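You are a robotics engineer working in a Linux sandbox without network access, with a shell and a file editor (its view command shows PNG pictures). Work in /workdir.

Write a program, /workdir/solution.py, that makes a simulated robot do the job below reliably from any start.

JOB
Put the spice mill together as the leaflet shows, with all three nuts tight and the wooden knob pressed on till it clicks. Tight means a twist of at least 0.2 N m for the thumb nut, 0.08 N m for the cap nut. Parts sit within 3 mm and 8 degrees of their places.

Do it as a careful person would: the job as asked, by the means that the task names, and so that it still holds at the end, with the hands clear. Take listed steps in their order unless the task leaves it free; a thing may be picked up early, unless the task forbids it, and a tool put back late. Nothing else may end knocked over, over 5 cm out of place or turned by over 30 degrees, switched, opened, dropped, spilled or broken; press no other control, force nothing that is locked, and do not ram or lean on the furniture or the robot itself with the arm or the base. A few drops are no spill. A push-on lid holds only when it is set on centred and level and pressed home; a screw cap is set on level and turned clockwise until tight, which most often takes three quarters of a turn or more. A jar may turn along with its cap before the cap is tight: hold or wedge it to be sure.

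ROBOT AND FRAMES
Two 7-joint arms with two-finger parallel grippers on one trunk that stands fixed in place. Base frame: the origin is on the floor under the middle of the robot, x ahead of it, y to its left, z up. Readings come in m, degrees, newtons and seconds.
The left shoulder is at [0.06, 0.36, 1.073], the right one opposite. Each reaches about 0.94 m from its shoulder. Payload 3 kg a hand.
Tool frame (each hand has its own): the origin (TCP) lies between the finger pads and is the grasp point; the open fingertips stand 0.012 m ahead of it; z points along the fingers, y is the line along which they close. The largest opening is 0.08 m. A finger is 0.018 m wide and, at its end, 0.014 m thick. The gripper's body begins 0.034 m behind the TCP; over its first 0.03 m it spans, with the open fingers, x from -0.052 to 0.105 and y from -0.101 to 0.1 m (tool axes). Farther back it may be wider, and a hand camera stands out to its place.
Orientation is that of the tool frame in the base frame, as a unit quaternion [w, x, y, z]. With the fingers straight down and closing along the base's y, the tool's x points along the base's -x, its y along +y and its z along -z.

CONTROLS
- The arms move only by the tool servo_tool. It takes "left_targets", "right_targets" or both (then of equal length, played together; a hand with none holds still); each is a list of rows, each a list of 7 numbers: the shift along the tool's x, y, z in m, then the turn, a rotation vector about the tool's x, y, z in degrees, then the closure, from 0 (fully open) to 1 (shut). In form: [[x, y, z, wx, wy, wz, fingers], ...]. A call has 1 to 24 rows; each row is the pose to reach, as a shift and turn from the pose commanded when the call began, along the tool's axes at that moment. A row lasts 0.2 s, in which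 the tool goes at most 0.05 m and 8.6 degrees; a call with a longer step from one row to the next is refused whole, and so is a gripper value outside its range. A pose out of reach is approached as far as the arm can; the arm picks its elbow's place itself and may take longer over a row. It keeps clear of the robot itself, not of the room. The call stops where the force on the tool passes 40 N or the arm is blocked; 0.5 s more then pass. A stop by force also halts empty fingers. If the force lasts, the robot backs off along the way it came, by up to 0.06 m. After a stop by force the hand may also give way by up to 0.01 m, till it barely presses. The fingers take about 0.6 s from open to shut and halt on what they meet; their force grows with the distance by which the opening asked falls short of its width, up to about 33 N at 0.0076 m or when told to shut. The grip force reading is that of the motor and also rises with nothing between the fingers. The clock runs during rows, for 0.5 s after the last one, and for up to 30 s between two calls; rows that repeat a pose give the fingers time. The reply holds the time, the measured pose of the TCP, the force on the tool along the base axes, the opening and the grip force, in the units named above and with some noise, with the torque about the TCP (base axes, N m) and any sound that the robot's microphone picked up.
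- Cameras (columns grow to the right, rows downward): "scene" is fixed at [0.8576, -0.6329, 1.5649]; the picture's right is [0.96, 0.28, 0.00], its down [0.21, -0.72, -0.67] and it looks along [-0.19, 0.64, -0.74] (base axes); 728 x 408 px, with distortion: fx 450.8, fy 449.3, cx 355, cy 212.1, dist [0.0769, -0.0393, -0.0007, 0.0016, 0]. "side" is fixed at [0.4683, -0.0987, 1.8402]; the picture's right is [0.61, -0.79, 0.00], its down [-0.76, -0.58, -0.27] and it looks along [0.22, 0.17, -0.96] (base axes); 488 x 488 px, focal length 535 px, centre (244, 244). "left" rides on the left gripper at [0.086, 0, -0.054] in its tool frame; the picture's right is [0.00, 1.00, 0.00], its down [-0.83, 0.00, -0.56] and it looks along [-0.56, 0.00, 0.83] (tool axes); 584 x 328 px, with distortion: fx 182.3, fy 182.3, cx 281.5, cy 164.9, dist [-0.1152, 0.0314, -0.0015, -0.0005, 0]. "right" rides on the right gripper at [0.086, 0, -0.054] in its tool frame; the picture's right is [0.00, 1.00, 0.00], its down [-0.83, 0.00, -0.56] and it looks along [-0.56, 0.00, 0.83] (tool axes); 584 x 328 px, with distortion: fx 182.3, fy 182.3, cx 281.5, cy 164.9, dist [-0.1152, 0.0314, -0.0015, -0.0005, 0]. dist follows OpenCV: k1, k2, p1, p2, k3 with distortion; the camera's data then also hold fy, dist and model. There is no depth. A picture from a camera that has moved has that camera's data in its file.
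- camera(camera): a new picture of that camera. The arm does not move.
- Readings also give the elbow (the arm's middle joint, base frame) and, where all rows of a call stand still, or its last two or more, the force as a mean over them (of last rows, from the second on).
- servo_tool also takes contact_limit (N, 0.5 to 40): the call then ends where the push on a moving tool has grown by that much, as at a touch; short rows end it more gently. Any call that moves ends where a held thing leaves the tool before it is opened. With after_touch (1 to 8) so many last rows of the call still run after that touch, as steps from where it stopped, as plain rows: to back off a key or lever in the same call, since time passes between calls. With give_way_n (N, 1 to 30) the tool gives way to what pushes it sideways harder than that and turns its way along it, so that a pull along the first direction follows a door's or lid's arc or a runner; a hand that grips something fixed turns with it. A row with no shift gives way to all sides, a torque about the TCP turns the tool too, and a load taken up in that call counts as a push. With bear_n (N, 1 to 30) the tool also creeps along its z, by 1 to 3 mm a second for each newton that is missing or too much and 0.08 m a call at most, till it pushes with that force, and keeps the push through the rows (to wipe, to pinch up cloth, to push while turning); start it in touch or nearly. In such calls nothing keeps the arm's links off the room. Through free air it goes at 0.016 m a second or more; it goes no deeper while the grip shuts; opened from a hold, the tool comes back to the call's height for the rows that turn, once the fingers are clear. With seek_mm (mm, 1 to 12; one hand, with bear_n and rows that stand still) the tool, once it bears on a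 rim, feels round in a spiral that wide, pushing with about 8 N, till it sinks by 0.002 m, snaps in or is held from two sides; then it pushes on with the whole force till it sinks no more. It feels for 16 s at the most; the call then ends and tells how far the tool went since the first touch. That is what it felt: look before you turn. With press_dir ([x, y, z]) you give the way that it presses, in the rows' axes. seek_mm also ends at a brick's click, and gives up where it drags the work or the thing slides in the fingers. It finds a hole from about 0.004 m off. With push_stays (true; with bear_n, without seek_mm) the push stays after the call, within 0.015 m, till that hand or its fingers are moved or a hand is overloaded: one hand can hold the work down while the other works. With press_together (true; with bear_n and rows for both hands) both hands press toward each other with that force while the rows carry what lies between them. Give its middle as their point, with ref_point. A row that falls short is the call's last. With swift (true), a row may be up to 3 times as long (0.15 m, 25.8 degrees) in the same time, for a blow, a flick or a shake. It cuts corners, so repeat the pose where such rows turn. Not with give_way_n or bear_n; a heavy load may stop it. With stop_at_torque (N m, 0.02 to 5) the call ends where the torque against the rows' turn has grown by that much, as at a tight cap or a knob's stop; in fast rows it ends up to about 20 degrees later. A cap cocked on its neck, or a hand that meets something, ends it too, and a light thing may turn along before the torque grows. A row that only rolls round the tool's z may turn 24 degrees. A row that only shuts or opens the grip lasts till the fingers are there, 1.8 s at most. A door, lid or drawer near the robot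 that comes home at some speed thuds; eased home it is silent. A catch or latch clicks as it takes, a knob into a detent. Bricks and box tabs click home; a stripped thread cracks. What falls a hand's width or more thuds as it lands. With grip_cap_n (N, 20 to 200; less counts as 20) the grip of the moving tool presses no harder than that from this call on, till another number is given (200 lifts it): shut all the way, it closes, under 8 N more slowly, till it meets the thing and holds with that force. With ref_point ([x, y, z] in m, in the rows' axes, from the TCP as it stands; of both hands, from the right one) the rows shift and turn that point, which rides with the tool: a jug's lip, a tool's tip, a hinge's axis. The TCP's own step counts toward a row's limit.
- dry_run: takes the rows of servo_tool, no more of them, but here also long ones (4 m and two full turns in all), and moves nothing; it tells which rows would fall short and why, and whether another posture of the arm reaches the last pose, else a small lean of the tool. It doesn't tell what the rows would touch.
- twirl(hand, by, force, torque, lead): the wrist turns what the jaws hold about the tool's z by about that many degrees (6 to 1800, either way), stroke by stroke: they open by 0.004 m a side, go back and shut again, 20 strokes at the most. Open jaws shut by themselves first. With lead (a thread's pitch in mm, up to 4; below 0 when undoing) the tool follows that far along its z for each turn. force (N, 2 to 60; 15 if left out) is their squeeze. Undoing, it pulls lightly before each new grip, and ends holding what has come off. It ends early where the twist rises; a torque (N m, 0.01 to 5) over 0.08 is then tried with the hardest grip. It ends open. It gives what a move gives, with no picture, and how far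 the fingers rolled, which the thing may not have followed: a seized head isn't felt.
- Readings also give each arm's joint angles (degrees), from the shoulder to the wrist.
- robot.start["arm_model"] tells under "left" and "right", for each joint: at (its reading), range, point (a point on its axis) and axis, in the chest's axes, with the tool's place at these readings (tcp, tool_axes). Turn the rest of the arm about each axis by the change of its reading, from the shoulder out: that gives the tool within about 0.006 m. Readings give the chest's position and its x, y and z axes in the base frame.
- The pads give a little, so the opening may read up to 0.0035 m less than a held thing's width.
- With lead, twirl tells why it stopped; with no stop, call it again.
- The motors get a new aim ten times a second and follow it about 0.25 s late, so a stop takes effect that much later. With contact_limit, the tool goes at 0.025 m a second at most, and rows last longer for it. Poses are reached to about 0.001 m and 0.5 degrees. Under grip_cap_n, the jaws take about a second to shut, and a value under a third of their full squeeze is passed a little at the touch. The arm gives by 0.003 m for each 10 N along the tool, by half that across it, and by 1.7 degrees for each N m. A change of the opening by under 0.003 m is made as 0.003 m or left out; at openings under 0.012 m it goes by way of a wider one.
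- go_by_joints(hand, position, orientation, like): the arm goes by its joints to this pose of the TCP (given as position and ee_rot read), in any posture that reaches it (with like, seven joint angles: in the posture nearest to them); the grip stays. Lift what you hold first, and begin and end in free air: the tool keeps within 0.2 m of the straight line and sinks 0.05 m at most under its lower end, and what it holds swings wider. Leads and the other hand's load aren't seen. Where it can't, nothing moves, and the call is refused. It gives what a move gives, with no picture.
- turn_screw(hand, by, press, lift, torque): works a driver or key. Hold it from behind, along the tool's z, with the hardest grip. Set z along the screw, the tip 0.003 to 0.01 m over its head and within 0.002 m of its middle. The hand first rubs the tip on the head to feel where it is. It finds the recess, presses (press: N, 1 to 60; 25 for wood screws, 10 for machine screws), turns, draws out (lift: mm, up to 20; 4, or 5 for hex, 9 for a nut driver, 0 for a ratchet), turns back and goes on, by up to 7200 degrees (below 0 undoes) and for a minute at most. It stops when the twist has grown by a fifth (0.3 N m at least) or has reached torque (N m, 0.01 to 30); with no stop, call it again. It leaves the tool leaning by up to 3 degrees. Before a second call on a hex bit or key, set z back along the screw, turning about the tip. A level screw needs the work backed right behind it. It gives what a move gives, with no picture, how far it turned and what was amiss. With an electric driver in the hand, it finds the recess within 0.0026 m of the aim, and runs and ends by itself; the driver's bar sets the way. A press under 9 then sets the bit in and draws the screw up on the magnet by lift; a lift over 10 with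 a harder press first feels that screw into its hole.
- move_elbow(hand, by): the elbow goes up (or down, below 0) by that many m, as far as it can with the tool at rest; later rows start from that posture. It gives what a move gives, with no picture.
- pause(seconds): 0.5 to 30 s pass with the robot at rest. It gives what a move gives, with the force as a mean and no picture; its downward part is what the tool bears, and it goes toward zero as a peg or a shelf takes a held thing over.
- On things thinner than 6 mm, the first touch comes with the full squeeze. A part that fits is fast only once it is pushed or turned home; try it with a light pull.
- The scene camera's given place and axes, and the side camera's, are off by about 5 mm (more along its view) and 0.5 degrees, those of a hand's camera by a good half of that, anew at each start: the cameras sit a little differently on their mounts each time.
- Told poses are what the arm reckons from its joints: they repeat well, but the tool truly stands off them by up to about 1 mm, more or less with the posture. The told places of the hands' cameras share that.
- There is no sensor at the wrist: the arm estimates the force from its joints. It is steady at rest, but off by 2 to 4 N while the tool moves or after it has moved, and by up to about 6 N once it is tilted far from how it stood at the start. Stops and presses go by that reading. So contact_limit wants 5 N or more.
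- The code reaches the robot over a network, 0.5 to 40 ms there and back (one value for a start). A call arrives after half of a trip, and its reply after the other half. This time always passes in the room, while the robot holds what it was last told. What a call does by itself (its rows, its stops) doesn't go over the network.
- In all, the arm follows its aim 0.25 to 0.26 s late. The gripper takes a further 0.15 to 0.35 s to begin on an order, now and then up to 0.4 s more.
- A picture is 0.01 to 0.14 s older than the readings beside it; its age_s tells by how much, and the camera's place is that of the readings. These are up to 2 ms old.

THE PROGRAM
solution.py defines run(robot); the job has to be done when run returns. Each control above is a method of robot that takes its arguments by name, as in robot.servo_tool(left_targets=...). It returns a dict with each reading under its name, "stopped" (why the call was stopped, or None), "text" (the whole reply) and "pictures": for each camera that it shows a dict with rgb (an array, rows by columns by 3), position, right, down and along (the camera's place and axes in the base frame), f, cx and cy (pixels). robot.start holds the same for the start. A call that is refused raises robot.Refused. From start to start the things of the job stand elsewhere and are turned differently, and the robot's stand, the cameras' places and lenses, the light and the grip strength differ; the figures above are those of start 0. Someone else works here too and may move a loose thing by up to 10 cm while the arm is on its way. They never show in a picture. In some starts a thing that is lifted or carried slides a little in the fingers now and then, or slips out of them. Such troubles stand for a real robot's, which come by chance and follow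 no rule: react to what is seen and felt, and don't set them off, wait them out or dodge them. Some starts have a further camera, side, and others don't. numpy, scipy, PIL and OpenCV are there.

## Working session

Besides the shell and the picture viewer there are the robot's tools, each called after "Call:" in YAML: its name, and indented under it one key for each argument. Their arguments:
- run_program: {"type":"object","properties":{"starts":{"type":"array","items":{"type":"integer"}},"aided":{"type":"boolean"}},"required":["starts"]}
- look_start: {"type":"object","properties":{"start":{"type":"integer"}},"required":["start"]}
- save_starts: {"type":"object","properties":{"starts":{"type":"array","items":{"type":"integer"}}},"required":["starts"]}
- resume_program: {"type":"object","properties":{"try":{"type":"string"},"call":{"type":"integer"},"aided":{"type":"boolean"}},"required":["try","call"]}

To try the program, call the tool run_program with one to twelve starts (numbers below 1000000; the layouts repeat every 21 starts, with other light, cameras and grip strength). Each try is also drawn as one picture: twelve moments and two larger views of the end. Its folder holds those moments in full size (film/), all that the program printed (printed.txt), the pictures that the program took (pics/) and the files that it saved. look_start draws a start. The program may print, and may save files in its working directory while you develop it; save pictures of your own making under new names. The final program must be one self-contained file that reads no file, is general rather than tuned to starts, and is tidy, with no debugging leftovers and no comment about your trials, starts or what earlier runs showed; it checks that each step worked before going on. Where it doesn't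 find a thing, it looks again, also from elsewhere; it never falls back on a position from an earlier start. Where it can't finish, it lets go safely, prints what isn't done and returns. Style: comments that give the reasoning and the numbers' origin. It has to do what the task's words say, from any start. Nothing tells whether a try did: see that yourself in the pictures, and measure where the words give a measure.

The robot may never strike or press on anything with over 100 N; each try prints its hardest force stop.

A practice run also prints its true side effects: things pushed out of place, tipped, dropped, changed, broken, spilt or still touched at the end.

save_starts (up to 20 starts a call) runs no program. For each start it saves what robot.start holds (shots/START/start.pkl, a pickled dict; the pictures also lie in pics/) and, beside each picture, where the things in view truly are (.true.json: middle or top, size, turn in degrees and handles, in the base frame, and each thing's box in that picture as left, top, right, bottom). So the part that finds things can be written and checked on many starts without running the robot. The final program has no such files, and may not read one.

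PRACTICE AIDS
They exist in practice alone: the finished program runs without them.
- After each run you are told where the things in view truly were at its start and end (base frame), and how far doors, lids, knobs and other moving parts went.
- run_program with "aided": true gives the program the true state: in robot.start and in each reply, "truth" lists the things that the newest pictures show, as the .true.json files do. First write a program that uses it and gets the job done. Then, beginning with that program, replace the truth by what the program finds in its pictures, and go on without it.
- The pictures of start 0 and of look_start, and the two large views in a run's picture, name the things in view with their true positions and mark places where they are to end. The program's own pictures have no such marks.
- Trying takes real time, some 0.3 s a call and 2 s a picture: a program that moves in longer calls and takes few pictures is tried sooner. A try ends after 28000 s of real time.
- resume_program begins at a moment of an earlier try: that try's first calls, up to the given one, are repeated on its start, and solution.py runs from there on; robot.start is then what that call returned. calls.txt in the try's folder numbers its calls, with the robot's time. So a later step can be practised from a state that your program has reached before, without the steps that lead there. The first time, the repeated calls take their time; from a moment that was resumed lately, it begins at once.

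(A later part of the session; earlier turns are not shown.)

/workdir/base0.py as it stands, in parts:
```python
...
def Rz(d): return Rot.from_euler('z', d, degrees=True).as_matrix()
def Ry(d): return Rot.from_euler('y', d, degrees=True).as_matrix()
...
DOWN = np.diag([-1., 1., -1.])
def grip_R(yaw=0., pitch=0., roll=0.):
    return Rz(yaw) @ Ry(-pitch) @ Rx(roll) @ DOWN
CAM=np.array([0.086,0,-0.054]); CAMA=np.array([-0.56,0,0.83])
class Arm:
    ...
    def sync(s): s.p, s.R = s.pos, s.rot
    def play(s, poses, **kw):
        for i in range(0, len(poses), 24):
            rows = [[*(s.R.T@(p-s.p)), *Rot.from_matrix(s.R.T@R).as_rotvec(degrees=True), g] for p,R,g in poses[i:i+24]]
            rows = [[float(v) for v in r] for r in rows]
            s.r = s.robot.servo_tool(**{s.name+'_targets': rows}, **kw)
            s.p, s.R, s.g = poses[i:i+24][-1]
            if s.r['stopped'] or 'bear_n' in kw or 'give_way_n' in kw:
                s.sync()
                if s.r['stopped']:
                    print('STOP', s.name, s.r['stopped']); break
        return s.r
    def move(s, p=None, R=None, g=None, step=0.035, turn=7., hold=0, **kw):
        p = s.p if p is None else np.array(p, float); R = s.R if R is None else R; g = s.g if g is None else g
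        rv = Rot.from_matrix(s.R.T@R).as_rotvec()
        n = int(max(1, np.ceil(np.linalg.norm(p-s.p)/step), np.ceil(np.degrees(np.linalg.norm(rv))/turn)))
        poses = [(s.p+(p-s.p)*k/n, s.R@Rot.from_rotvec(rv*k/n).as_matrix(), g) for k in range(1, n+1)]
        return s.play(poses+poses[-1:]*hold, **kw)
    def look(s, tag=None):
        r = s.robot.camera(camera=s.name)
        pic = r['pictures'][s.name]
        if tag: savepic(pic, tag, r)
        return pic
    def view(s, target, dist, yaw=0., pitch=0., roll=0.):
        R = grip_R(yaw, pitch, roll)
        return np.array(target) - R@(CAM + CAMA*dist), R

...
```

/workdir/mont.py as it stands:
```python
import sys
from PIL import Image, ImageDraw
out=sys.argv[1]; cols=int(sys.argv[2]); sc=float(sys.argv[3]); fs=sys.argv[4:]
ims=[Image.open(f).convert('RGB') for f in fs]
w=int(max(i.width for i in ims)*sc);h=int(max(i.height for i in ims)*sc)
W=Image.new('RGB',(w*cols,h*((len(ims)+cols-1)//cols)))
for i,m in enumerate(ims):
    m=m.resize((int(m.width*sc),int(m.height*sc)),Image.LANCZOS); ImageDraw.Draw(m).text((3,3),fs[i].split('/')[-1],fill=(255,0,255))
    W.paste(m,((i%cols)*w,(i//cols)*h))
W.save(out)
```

View /workdir/tmp/m.png

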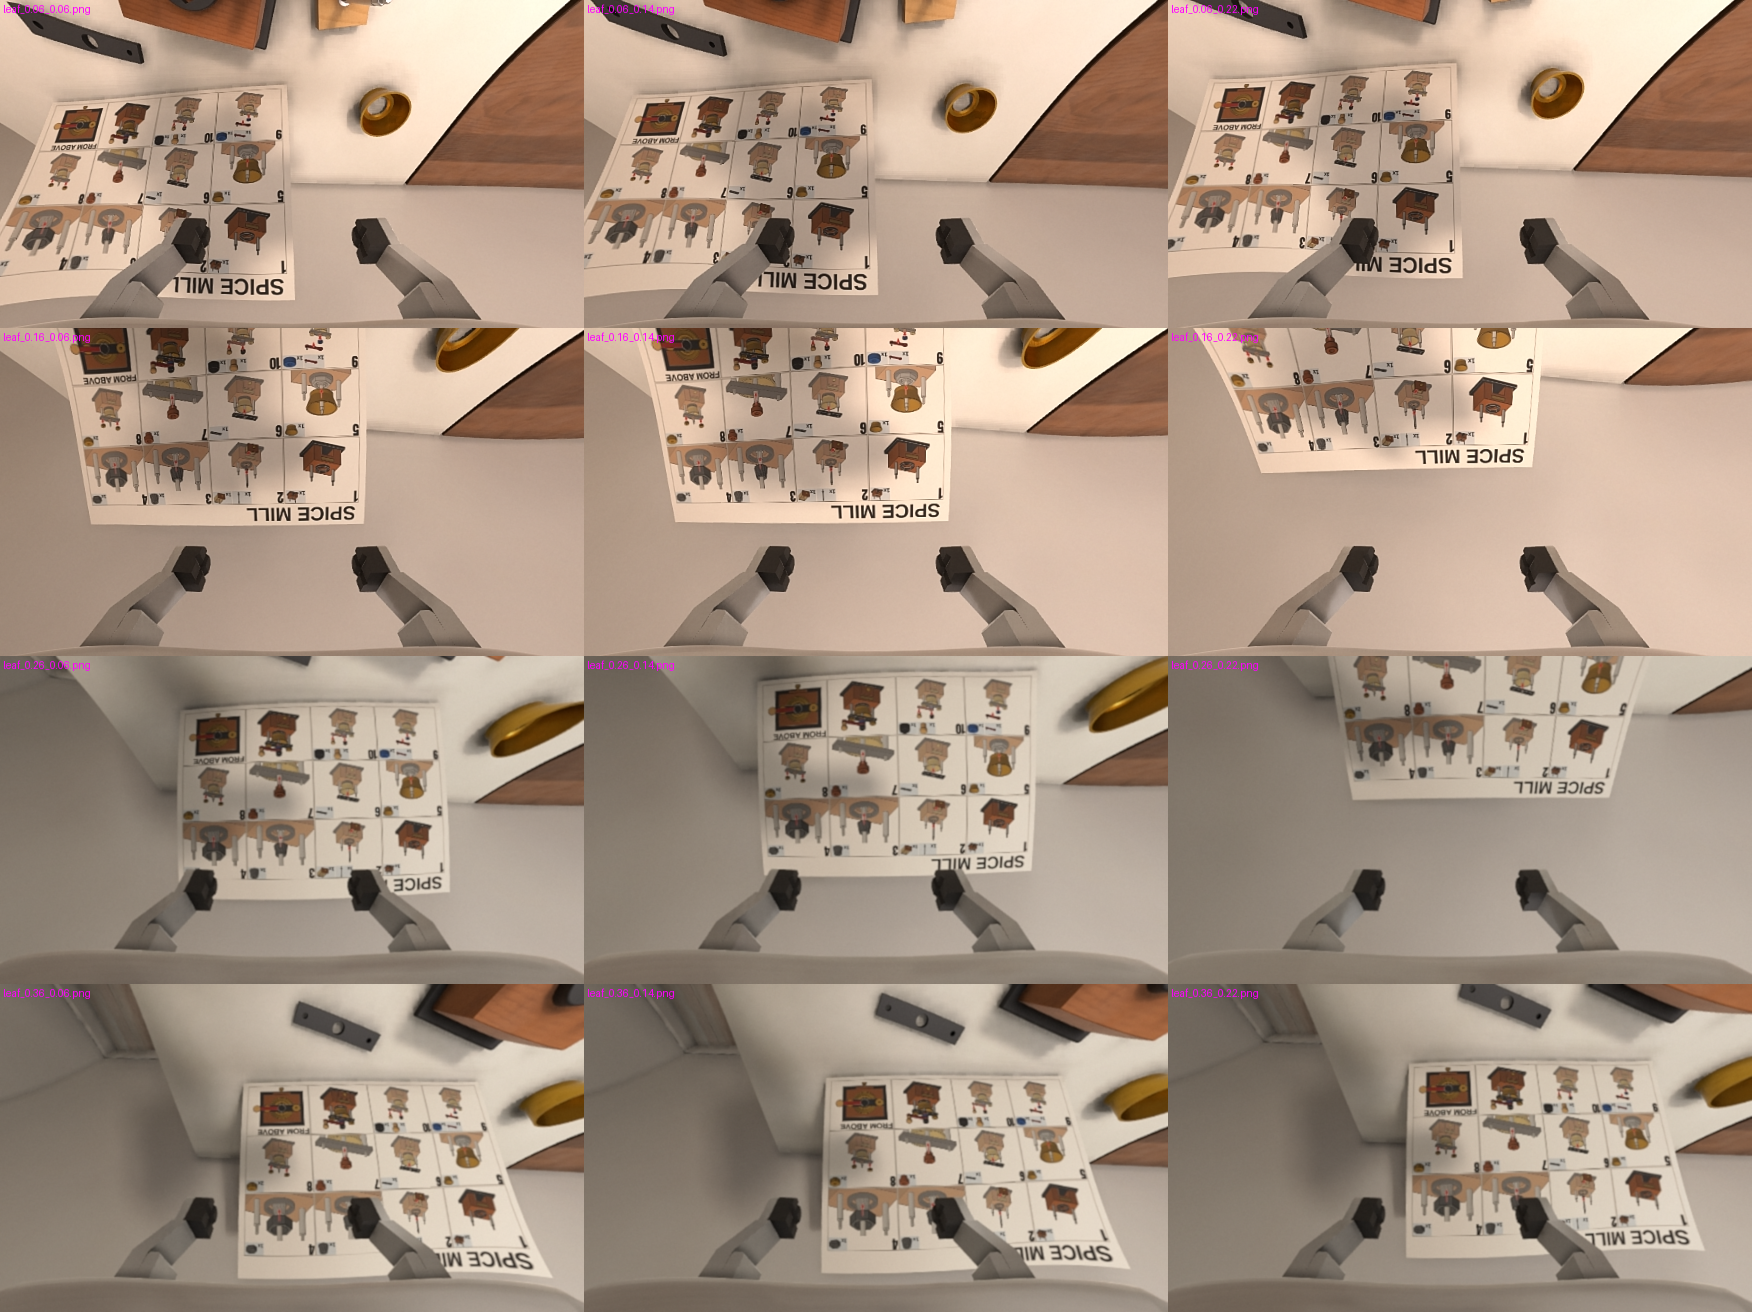

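```bash
cd /workdir; python3 - <<'E'
s=open('base0.py').read()
s=s.replace("""            if s.r['stopped'] or 'bear_n' in kw or 'give_way_n' in kw:
                s.sync()
""","""            short=[k for k in s.r if 'out of reach' in k]
            if short: print('SHORT', s.name, s.r[short[0]]); s.sync(); break
            if s.r['stopped'] or 'bear_n' in kw or 'give_way_n' in kw:
                s.sync()
""")
s+='''
SH={'left':np.array([0.06,0.36,1.073]),'right':np.array([0.06,-0.36,1.073])}
def stretch(name,p,R):
    d=np.array(p)-R[:,2]*0.207-SH[name]; a=d@R[:,2]; r=np.sqrt(max(d@d-a*a,0))
    return np.hypot(a,r-0.088)
def truth(robot,r=None):
    T={}
    for t in (r or robot.start)['truth']:
        n=t['name']
        T[n+'2' if n in T else n]=t
    return T
'''
open('base0.py','w').write(s)
E
cat > e2.py <<'E'
def run(robot):
    L, Rr = Arm(robot,'left'), Arm(robot,'right')
    T=truth(robot)
    a=np.array([0.898,0.174,0.74]); u=np.array([0.1,-0.995,0]); v=np.array([0.497,0.05,0.866])
    Rr.move([0.4,-0.45,1.1])
    def shot(arm,name,tag,d,yaw,pitch,dz=0,zmin=0.80):
        c=np.array(T[name]['centre'])+[0,0,dz]
        p,R=arm.view(c,d,yaw,pitch)
        while p[2]<zmin or stretch(arm.name,p,R)>0.705:
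            d+=0.005; p,R=arm.view(c,d,yaw,pitch)
            if d>0.4: return
        up=max(arm.p[2],p[2],0.97)
        arm.move([arm.p[0],arm.p[1],up]); arm.move([p[0],p[1],up],R); arm.move(p)
        print(tag,round(d,3),p.round(3))
        arm.look(tag)
    shot(L,'mill case','case_a',0.16,-12,-25,0.0,0.925)
    shot(L,'mill case','case_b',0.16,-12,0,0.0,0.925)
    shot(L,'mill case','case_c',0.18,-12,25,0.0,0.86)
    shot(L,'mill shaft','shaft_a',0.12,0,0,0.03,0.90)
    shot(L,'mill shaft','shaft_b',0.14,0,30,0.0,0.88)
    shot(L,'spice drawer','drawer_a',0.13,0,-10,0.0,0.82)
    shot(L,'cone burr','cone_a',0.11,0,-10,0.0,0.81)
    shot(L,'ring burr','ring_a',0.11,0,-10,0.0,0.80)
    shot(L,'brass hopper','hop_a',0.13,0,5,0.0,0.80)
    L.move(L.p+[-0.1,0,0.2])
    L.move([0.7,0.25,1.05],grip_R(0,0))
    L.move(R=grip_R(90,0));L.move(R=grip_R(179,0))
    print(L.r['text'])
    for cu,cv in ((0.06,0.2),(0.16,0.2),(0.16,0.12),(0.06,0.1),(0.26,0.12)):
        d=0.12
        while True:
            R=Rz(-15)@Ry(-75)@Rz(179)@DOWN
            p=a+u*cu+v*cv-R@(CAM+CAMA*d)
            if stretch('left',p,R)<0.705 and p[2]>0.96 and (p-a)@np.array([-0.866,-0.087,0.5])>0.05: break
            d+=0.005
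        print(cu,cv,d,p)
        L.move(p,R); L.look(f'leaf_{cu}_{cv}')
E
cat base0.py e2.py > solution.py
```

```text
(no output)
```

Call:
run_program:
  starts: [0]
  aided: true

```text
start 0: the program ran to its end; ended at 46 s after 47 calls; force stops 0; side effects: none; picture: runs/003_start0/film.png
truly, at the start (base frame, m): mill case middle [0.765, 0.087, 0.82], turned -102.0 degrees; spice drawer middle [0.656, 0.23, 0.761], turned -90.0 degrees; mill shaft middle [0.779, 0.236, 0.813], turned -80.0 degrees; cone burr middle [0.688, 0.297, 0.752], turned -55.0 degrees; ring burr middle [0.688, 0.372, 0.75], turned -98.0 degrees; brass hopper middle [0.918, 0.339, 0.761], turned -116.0 degrees; iron bridge middle [0.839, -0.101, 0.745], turned -103.0 degrees; bronze bush middle [0.666, -0.091, 0.75], turned -62.0 degrees; spacer ring middle [0.76, -0.121, 0.746], turned -114.0 degrees; crank arm middle [0.63, -0.004, 0.753], turned -90.0 degrees; thumb nut middle [0.715, -0.176, 0.748], turned -83.0 degrees; thumb nut middle [0.772, -0.304, 0.748], turned -67.0 degrees; cap nut middle [0.745, -0.24, 0.751], turned -75.0 degrees; wooden knob middle [0.597, -0.163, 0.757], turned -93.0 degrees; shaft holder middle [0.779, 0.236, 0.753], turned -80.0 degrees
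truly, at the end (base frame, m): mill case middle [0.765, 0.087, 0.82], turned -102.0 degrees; spice drawer middle [0.656, 0.23, 0.761], turned -90.0 degrees; mill shaft middle [0.779, 0.236, 0.813], turned -80.0 degrees; cone burr middle [0.688, 0.297, 0.752], turned -55.0 degrees; ring burr middle [0.688, 0.372, 0.75], turned -98.0 degrees; brass hopper middle [0.918, 0.339, 0.761], turned -116.0 degrees; iron bridge middle [0.839, -0.101, 0.745], turned -103.0 degrees; bronze bush middle [0.666, -0.091, 0.75], turned -62.0 degrees; spacer ring middle [0.76, -0.121, 0.746], turned -114.0 degrees; crank arm middle [0.63, -0.004, 0.753], turned -90.0 degrees; thumb nut middle [0.715, -0.176, 0.748], turned -83.0 degrees; thumb nut middle [0.772, -0.304, 0.748], turned -67.0 degrees; cap nut middle [0.745, -0.24, 0.751], turned -75.0 degrees; wooden knob middle [0.597, -0.163, 0.757], turned -93.0 degrees; shaft holder middle [0.779, 0.236, 0.753], turned -80.0 degrees
case_b 0.195 [0.742 0.092 0.928]
case_c 0.18 [0.712 0.098 0.9  ]
shaft_a 0.135 [0.789 0.236 0.901]
shaft_b 0.165 [0.732 0.236 0.882]
drawer_a 0.14 [0.674 0.23  0.821]
cone_a 0.14 [0.706 0.297 0.812]
ring_a 0.13 [0.71  0.372 0.801]
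hop_a 0.22 [0.87  0.339 0.886]
SHORT left row 9 (row 9: joint 7 at its end (1 is at the shoulder); short by 0.0 m and 5.0 degrees)
t: 42.3
left_position: [0.7003, 0.2483, 1.0502]
left_ee_rot: [0.001, 0.959, -0.285, 0.0]
left_wrist_force: [0.1, 0.0, -0.3]
left_moment: [-0.07, -0.03, -0.04]
left_gripper_width: 0.0799
left_grasp_force: 0.0
left_joint angles: [63.6, 87.6, -111.1, 90.7, 87.2, 111.1, 118.8]
left_elbow: [0.2689, 0.112, 1.1162]
left hand out of reach, approached as far as the arm can: row 9 (row 9: joint 7 at its end (1 is at the shoulder); short by 0.0 m and 5.0 degrees)
right_position: [0.4, -0.4496, 1.1001]
right_ee_rot: [0.001, 0.001, 1.0, -0.001]
right_wrist_force: [0.9, -0.8, -0.8]
right_moment: [0.44, 0.19, 0.11]
right_gripper_width: 0.0799
right_grasp_force: 0.0
right_joint angles: [0.2, -37.8, -13.1, 148.8, -8.7, 68.4, -6.9]
right_elbow: [-0.0699, -0.379, 1.372]
left joints allow a turn about the tool's z of: [330.0, 0.0]
chest position: [0.0002, -0.0, 1.0731]
chest axes: [[1.0, -0.0002, -0.0001], [0.0002, 1.0, 0.0], [0.0001, 0.0, 1.0]]
0.06 0.2 0.19500000000000006 [0.9084689  0.14931753 0.9635197 ]
SHORT left row 1 (row 1: joint 7 at its end (1 is at the shoulder); short by 0.021 m and 7.0 degrees)
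0.16 0.2 0.19500000000000006 [0.9184689  0.04981753 0.9635197 ]
SHORT left row 1 (row 1: joint 7 at its end (1 is at the shoulder); short by 0.027 m and 7.0 degrees)
0.16 0.12 0.28500000000000014 [0.82138328 0.06026726 0.96224873]
SHORT left row 1 (row 1: joint 7 at its end (1 is at the shoulder); short by 0.02 m and 7.0 degrees)
0.06 0.1 0.30500000000000016 [0.78870425 0.16197831 0.96004185]
SHORT left row 1 (row 1: joint 7 at its end (1 is at the shoulder); short by 0.011 m and 6.0 degrees)
0.26 0.12 0.28500000000000014 [ 0.83138328 -0.03923274  0.96224873]
SHORT left row 1 (row 1: joint 7 at its end (1 is at the shoulder); short by 0.028 m and 7.0 degrees)
```

```bash
cd /workdir; python3 mont.py tmp/m.png 2 1.7 runs/003_start0/{case,shaft}*.png;  python3 mont.py tmp/m2.png 2 1.7 runs/003_start0/{drawer,cone,ring,hop}*.png
```

```text
(no output)
```

View /workdir/tmp/m.png

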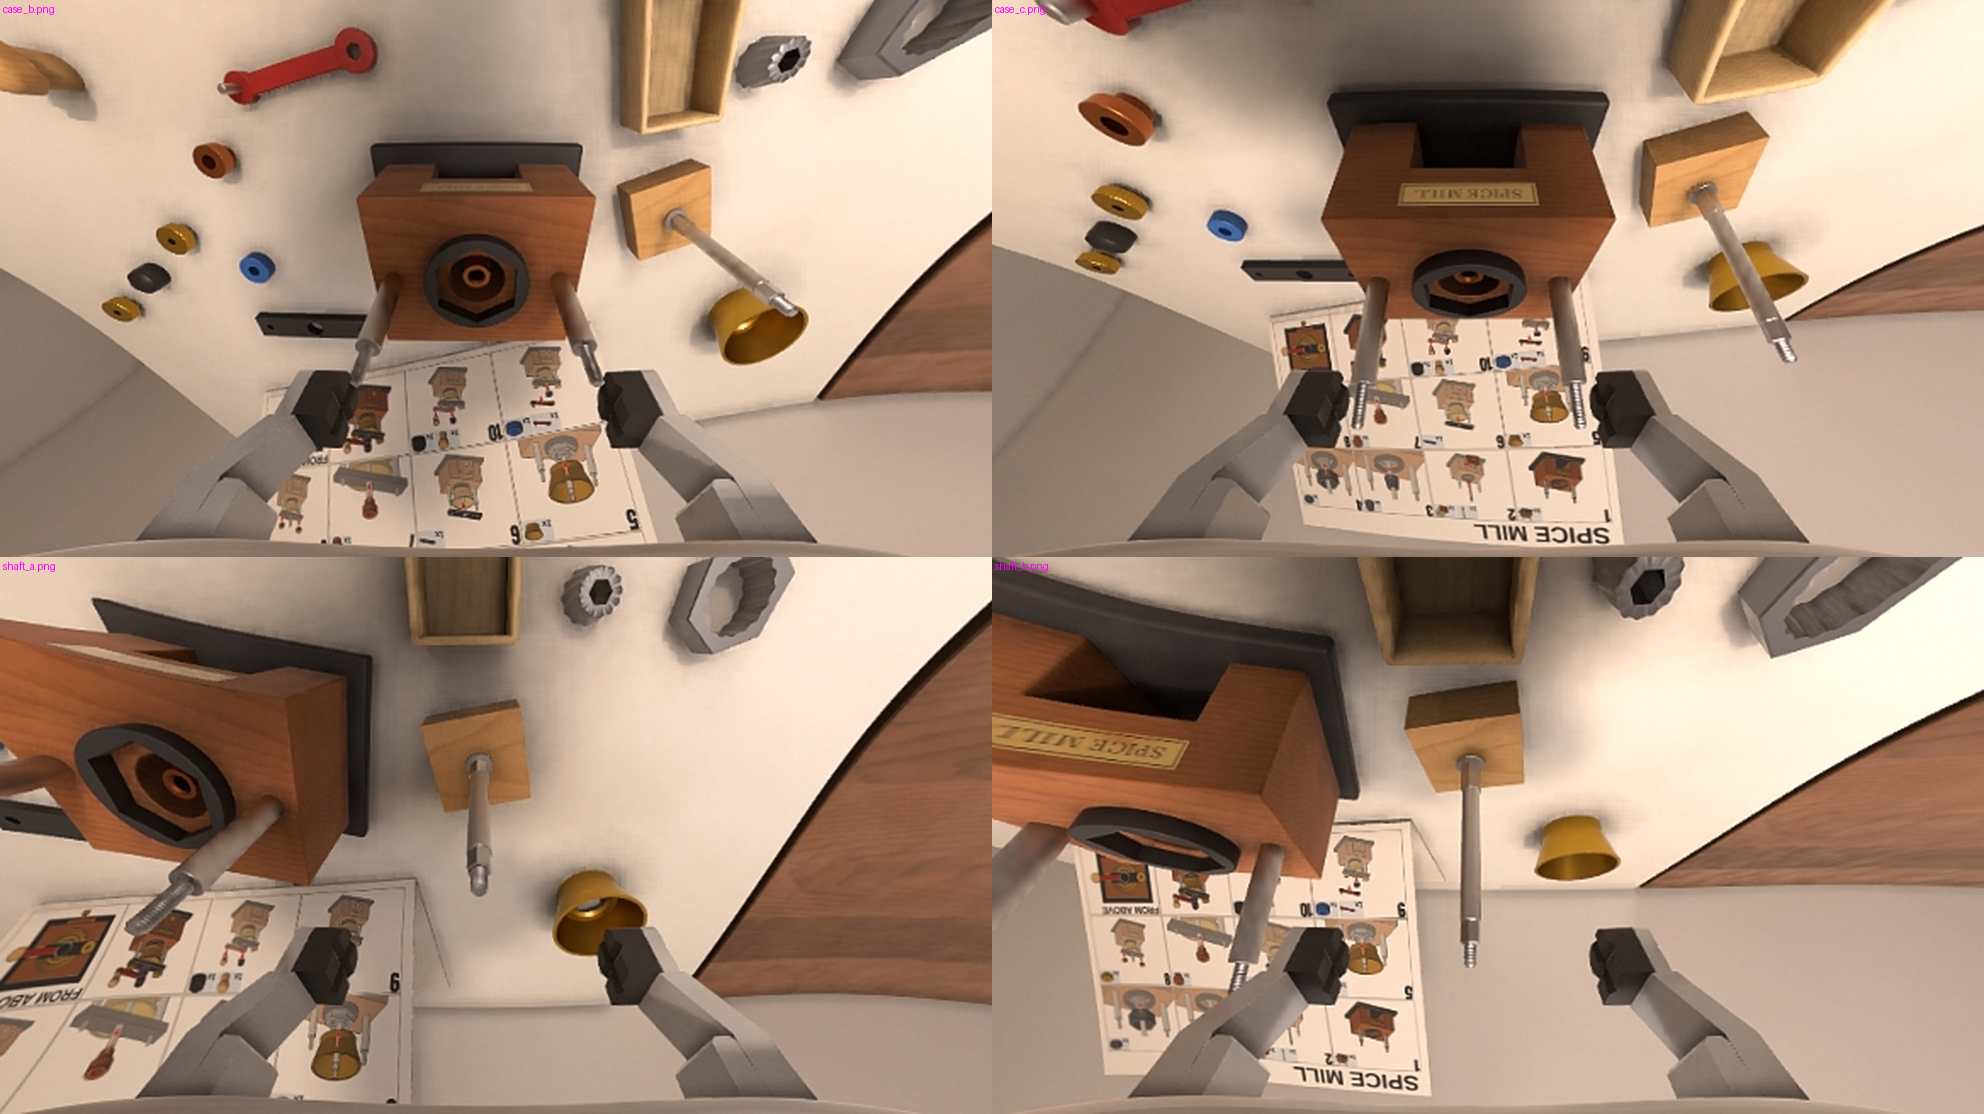

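View /workdir/tmp/m2.png

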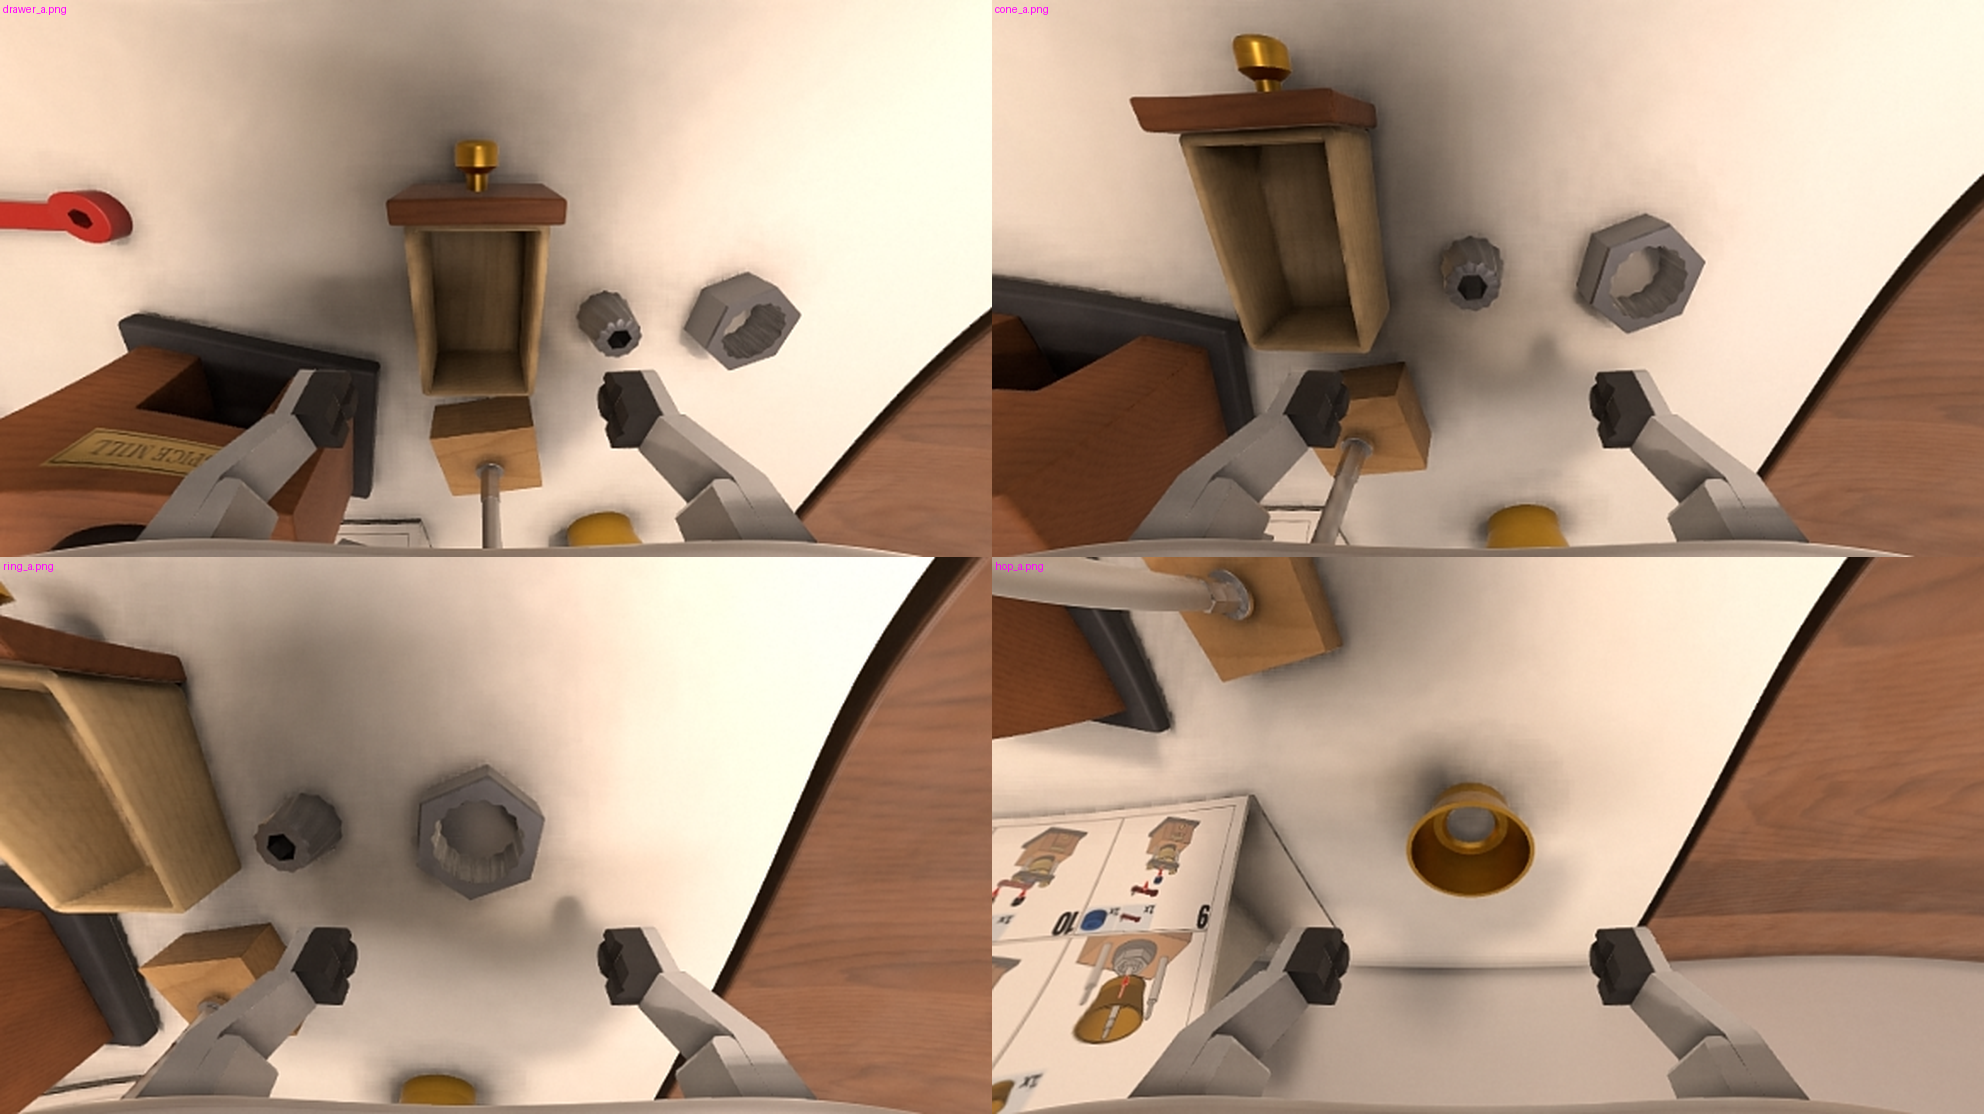

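```bash
cd /workdir; cat > e3.py <<'E'
def run(robot):
    L, Rr = Arm(robot,'left'), Arm(robot,'right')
    T=truth(robot)
    a=np.array([0.898,0.174,0.74]); u=np.array([0.1,-0.995,0]); v=np.array([0.497,0.05,0.866])
    def shot(arm,name,tag,d,yaw,pitch,dz=0,zmin=0.80):
        c=np.array(T[name]['centre'])+[0,0,dz]
        p,R=arm.view(c,d,yaw,pitch)
        while p[2]<zmin or stretch(arm.name,p,R)>0.705:
            d+=0.005; p,R=arm.view(c,d,yaw,pitch)
            if d>0.4: return
        up=max(arm.p[2],p[2],0.95)
        arm.move([arm.p[0],arm.p[1],up]); arm.move([p[0],p[1],up],R); arm.move(p)
        print(tag,round(d,3),p.round(3))
        arm.look(tag)
    shot(Rr,'wooden knob','knob_a',0.1,0,20,0.0,0.80)
    shot(Rr,'thumb nut','nut_a',0.1,0,20,0.0,0.79)
    shot(Rr,'cap nut','cap_a',0.1,0,20,0.0,0.79)
    shot(Rr,'bronze bush','bush_a',0.1,0,20,0.0,0.80)
    Rr.move(Rr.p+[0,0,0.2]); Rr.move([0.4,-0.45,1.1],grip_R())
    L.move([0.6,0.2,1.05],grip_R(-90,0)); L.move(R=grip_R(-179,0))
    R=Rz(-15)@Ry(-75)@Rz(-179)@DOWN
    L.move([0.8,0.15,1.1],R)
    print(L.r['text'])
    for cu,cv in ((0.06,0.2),(0.16,0.2),(0.26,0.2),(0.26,0.12),(0.16,0.12),(0.06,0.1)):
        d=0.10
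        while True:
            R=Rz(-15)@Ry(-(75 if cv>0.15 else 60))@Rz(-179)@DOWN
            p=a+u*cu+v*cv-R@(CAM+CAMA*d)
            if stretch('left',p,R)<0.705 and p[2]>0.94 and (p-a)@np.array([-0.866,-0.087,0.5])>0.05: break
            d+=0.005
        print(cu,cv,d,p)
        L.move(p,R); L.look(f'leaf_{cu}_{cv}')
E
cat base0.py e3.py > solution.py
```

```text
(no output)
```

Call:
run_program:
  starts: [0]
  aided: true

```text
start 0: the program ran to its end; ended at 42 s after 33 calls; force stops 0; side effects: none; picture: runs/004_start0/film.png
truly, at the start (base frame, m): mill case middle [0.765, 0.087, 0.82], turned -102.0 degrees; spice drawer middle [0.656, 0.23, 0.761], turned -90.0 degrees; mill shaft middle [0.779, 0.236, 0.813], turned -80.0 degrees; cone burr middle [0.688, 0.297, 0.752], turned -55.0 degrees; ring burr middle [0.688, 0.372, 0.75], turned -98.0 degrees; brass hopper middle [0.918, 0.339, 0.761], turned -116.0 degrees; iron bridge middle [0.839, -0.101, 0.745], turned -103.0 degrees; bronze bush middle [0.666, -0.091, 0.75], turned -62.0 degrees; spacer ring middle [0.76, -0.121, 0.746], turned -114.0 degrees; crank arm middle [0.63, -0.004, 0.753], turned -90.0 degrees; thumb nut middle [0.715, -0.176, 0.748], turned -83.0 degrees; thumb nut middle [0.772, -0.304, 0.748], turned -67.0 degrees; cap nut middle [0.745, -0.24, 0.751], turned -75.0 degrees; wooden knob middle [0.597, -0.163, 0.757], turned -93.0 degrees; shaft holder middle [0.779, 0.236, 0.753], turned -80.0 degrees
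truly, at the end (base frame, m): mill case middle [0.765, 0.087, 0.82], turned -102.0 degrees; spice drawer middle [0.656, 0.23, 0.761], turned -90.0 degrees; mill shaft middle [0.779, 0.236, 0.813], turned -80.0 degrees; cone burr middle [0.688, 0.297, 0.752], turned -55.0 degrees; ring burr middle [0.688, 0.372, 0.75], turned -98.0 degrees; brass hopper middle [0.918, 0.339, 0.761], turned -116.0 degrees; iron bridge middle [0.839, -0.101, 0.745], turned -103.0 degrees; bronze bush middle [0.666, -0.091, 0.75], turned -62.0 degrees; spacer ring middle [0.76, -0.121, 0.746], turned -114.0 degrees; crank arm middle [0.63, -0.004, 0.753], turned -90.0 degrees; thumb nut middle [0.715, -0.176, 0.748], turned -83.0 degrees; thumb nut middle [0.772, -0.304, 0.748], turned -67.0 degrees; cap nut middle [0.745, -0.24, 0.751], turned -75.0 degrees; wooden knob middle [0.597, -0.163, 0.757], turned -93.0 degrees; shaft holder middle [0.779, 0.236, 0.753], turned -80.0 degrees; mill leaflet middle [1.01, -0.021, 0.873], turned -84.0 degrees
knob_a 0.11 [ 0.607 -0.163  0.8  ]
nut_a 0.11 [ 0.725 -0.176  0.791]
cap_a 0.105 [ 0.759 -0.24   0.791]
bush_a 0.125 [ 0.664 -0.091  0.802]
t: 34.0
left_position: [0.7999, 0.1498, 1.1]
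left_ee_rot: [0.084, 0.786, -0.095, 0.605]
left_wrist_force: [1.3, -1.7, -1.4]
left_moment: [0.06, 0.09, -0.18]
left_gripper_width: 0.0799
left_grasp_force: 0.0
left_joint angles: [-39.0, 44.0, 64.3, 96.2, -148.8, 21.7, -65.8]
left_elbow: [0.298, 0.4559, 1.2749]
right_position: [0.4, -0.4496, 1.0999]
right_ee_rot: [0.0, 0.0, 1.0, -0.001]
right_wrist_force: [-0.6, 0.9, -1.2]
right_moment: [0.08, -0.13, 0.08]
right_gripper_width: 0.0799
right_grasp_force: 0.1
right_joint angles: [-2.9, -37.5, -10.4, 148.9, -6.8, 68.2, -8.7]
right_elbow: [-0.0678, -0.3681, 1.3728]
left joints allow a turn about the tool's z of: [180.0, -240.0]
chest position: [0.0003, 0.0002, 1.0731]
chest axes: [[1.0, 0.0, -0.0001], [0.0, 1.0, 0.0], [0.0001, 0.0, 1.0]]
0.06 0.2 0.16500000000000006 [0.92763526 0.14471674 0.94085002]
0.16 0.2 0.1950000000000001 [0.91867849 0.05059973 0.9635197 ]
0.26 0.2 0.2500000000000001 [ 0.89392441 -0.03903145  1.00508077]
0.26 0.12 0.24500000000000013 [ 0.8836615  -0.05098576  0.96292875]
0.16 0.12 0.2200000000000001 [0.88419552 0.04543871 0.94043124]
0.06 0.1 0.24000000000000013 [0.8558283  0.14639914 0.94110925]
```

```bash
cd /workdir; python3 -c "
from PIL import Image
fs=['leaf_0.06_0.2','leaf_0.16_0.2','leaf_0.16_0.12']
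W=Image.new('RGB',(1800,1300))
im=Image.open('runs/004_start0/leaf_0.16_0.12.png').crop((130,0,540,290)); im.resize((im.width*4,im.height*4),Image.LANCZOS).save('tmp/m2.png')
"; python3 mont.py tmp/m.png 2 1.6 runs/004_start0/{knob,nut,cap,bush}*.png
```

```text
(no output)
```

View /workdir/tmp/m.png

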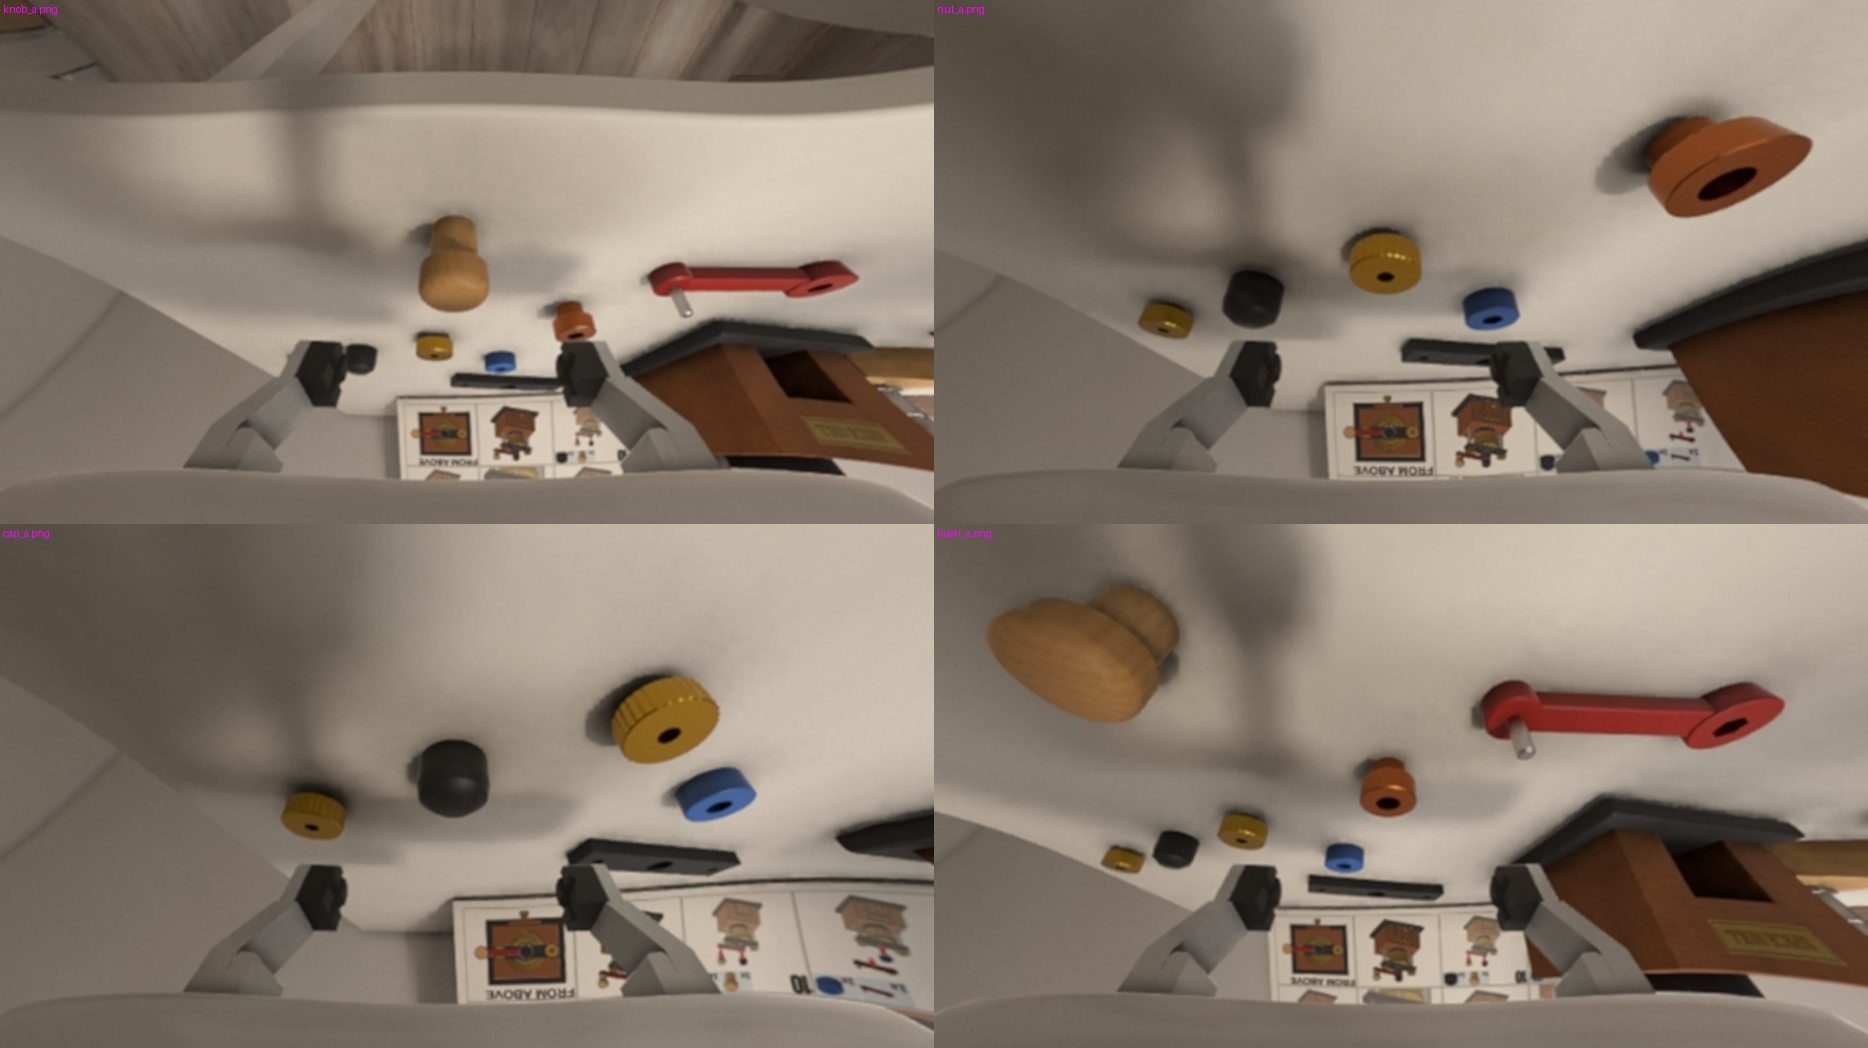

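View /workdir/tmp/m2.png

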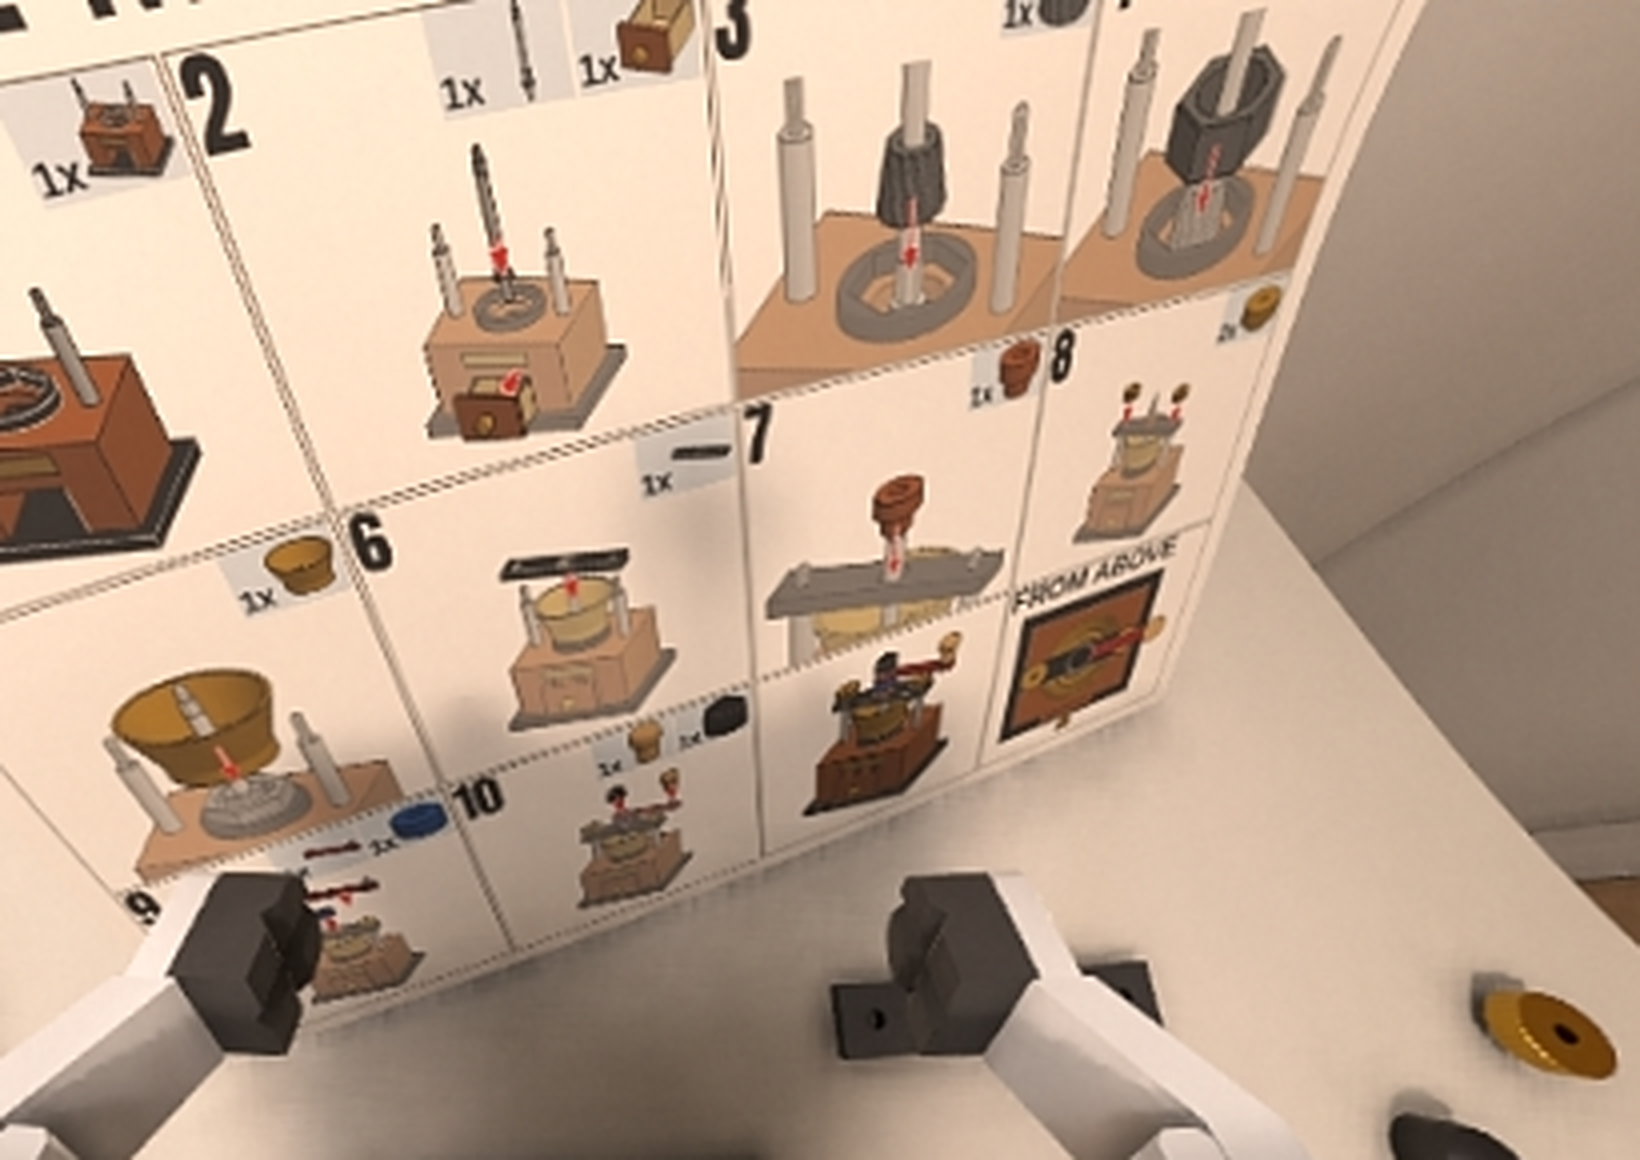

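Call:
save_starts:
  starts: [20,21,22,23,42]

```text
shots/20: start.pkl, pics/000_scene.true.json, pics/000_right.true.json, pics/000_left.true.json, pics/000_side.true.json
shots/21: start.pkl, pics/000_scene.true.json, pics/000_right.true.json, pics/000_left.true.json, pics/000_side.true.json
shots/22: start.pkl, pics/000_scene.true.json, pics/000_right.true.json, pics/000_left.true.json, pics/000_side.true.json
shots/23: start.pkl, pics/000_scene.true.json, pics/000_right.true.json, pics/000_left.true.json, pics/000_side.true.json
shots/42: start.pkl, pics/000_scene.true.json, pics/000_right.true.json, pics/000_left.true.json, pics/000_side.true.json
```

```bash
cd /workdir; cat >> dev.py <<'E'
import glob
def things(s):
    th={}
    for f in sorted(glob.glob(f'/workdir/shots/{s}/pics/*.true.json')):
        for t in json.load(open(f))['things']: th[(t['name'],tuple(t['centre']))]=t
    T={}
    for (n,c),t in th.items(): T[n+'2' if n in T else n]=t
    return T
E
python3 - <<'E'
from dev import *
for s in (0,21,42,1,22):
    T=things(s); print(s,[(n[:6],T[n]['centre'][:2],T[n]['yaw']) for n in ('mill case','cap nut','cone burr')])
W=np.full((3*620,7*300,3),255,np.uint8)
for s in range(21):
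    T=things(s); ox,oy=(s%7)*300,(s//7)*620
    f=lambda x,y:(int(ox+(x-0.55)*700),int(oy+(0.46-y)*700))
    im=W[oy:oy+620,ox:ox+300]
    f=lambda x,y:(int((x-0.55)*700),int((0.46-y)*700))
    for sy,c in ((0.36,(255,0,0)),(-0.36,(0,0,255))): cv2.circle(im,f(0.06,sy),int(0.795*700),c,1)
    for n,t in T.items():
        a=np.radians(t['yaw']);u=np.array([np.cos(a),np.sin(a)]);v=np.array([-u[1],u[0]]);c=np.array(t['centre'][:2])
        if abs(t['size'][0]-t['size'][1])<0.008 and 'holder' not in n: cv2.circle(im,f(*c),int(t['size'][0]*350),(0,0,0),1)
        else: cv2.polylines(im,[np.array([f(*(c+u*i*t['size'][0]/2+v*j*t['size'][1]/2)) for i,j in((1,1),(1,-1),(-1,-1),(-1,1))])],True,(0,0,0))
        cv2.putText(im,n.split()[0][:5] if n.split()[0] not in('mill','wooden','bronze','iron','brass','spice') else n.split()[1][:5],f(*c),0,0.35,(0,120,0))
        if n=='mill case':
            cv2.polylines(im,[np.array([f(*(c+u*i*0.03-v*j)) for i,j in((1,.05),(1,.165),(-1,.165),(-1,.05))])],True,(0,160,255))
    cv2.putText(im,str(s),(5,20),0,0.7,(0,0,0)); cv2.rectangle(im,(0,0),(299,619),(128,128,128))
cv2.imwrite('tmp/m.png',W)
E
```

```text
0 [('mill c', [0.765, 0.087], -102.0), ('cap nu', [0.745, -0.24], -75.0), ('cone b', [0.688, 0.297], -55.0)]
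21 [('mill c', [0.765, 0.087], -102.0), ('cap nu', [0.745, -0.24], -75.0), ('cone b', [0.688, 0.297], -55.0)]
42 [('mill c', [0.765, 0.087], -102.0), ('cap nu', [0.745, -0.24], -75.0), ('cone b', [0.688, 0.297], -55.0)]
1 [('mill c', [0.764, 0.073], -93.0), ('cap nu', [0.794, -0.272], -79.0), ('cone b', [0.784, 0.292], -77.0)]
22 [('mill c', [0.764, 0.073], -93.0), ('cap nu', [0.794, -0.272], -79.0), ('cone b', [0.784, 0.292], -77.0)]
```

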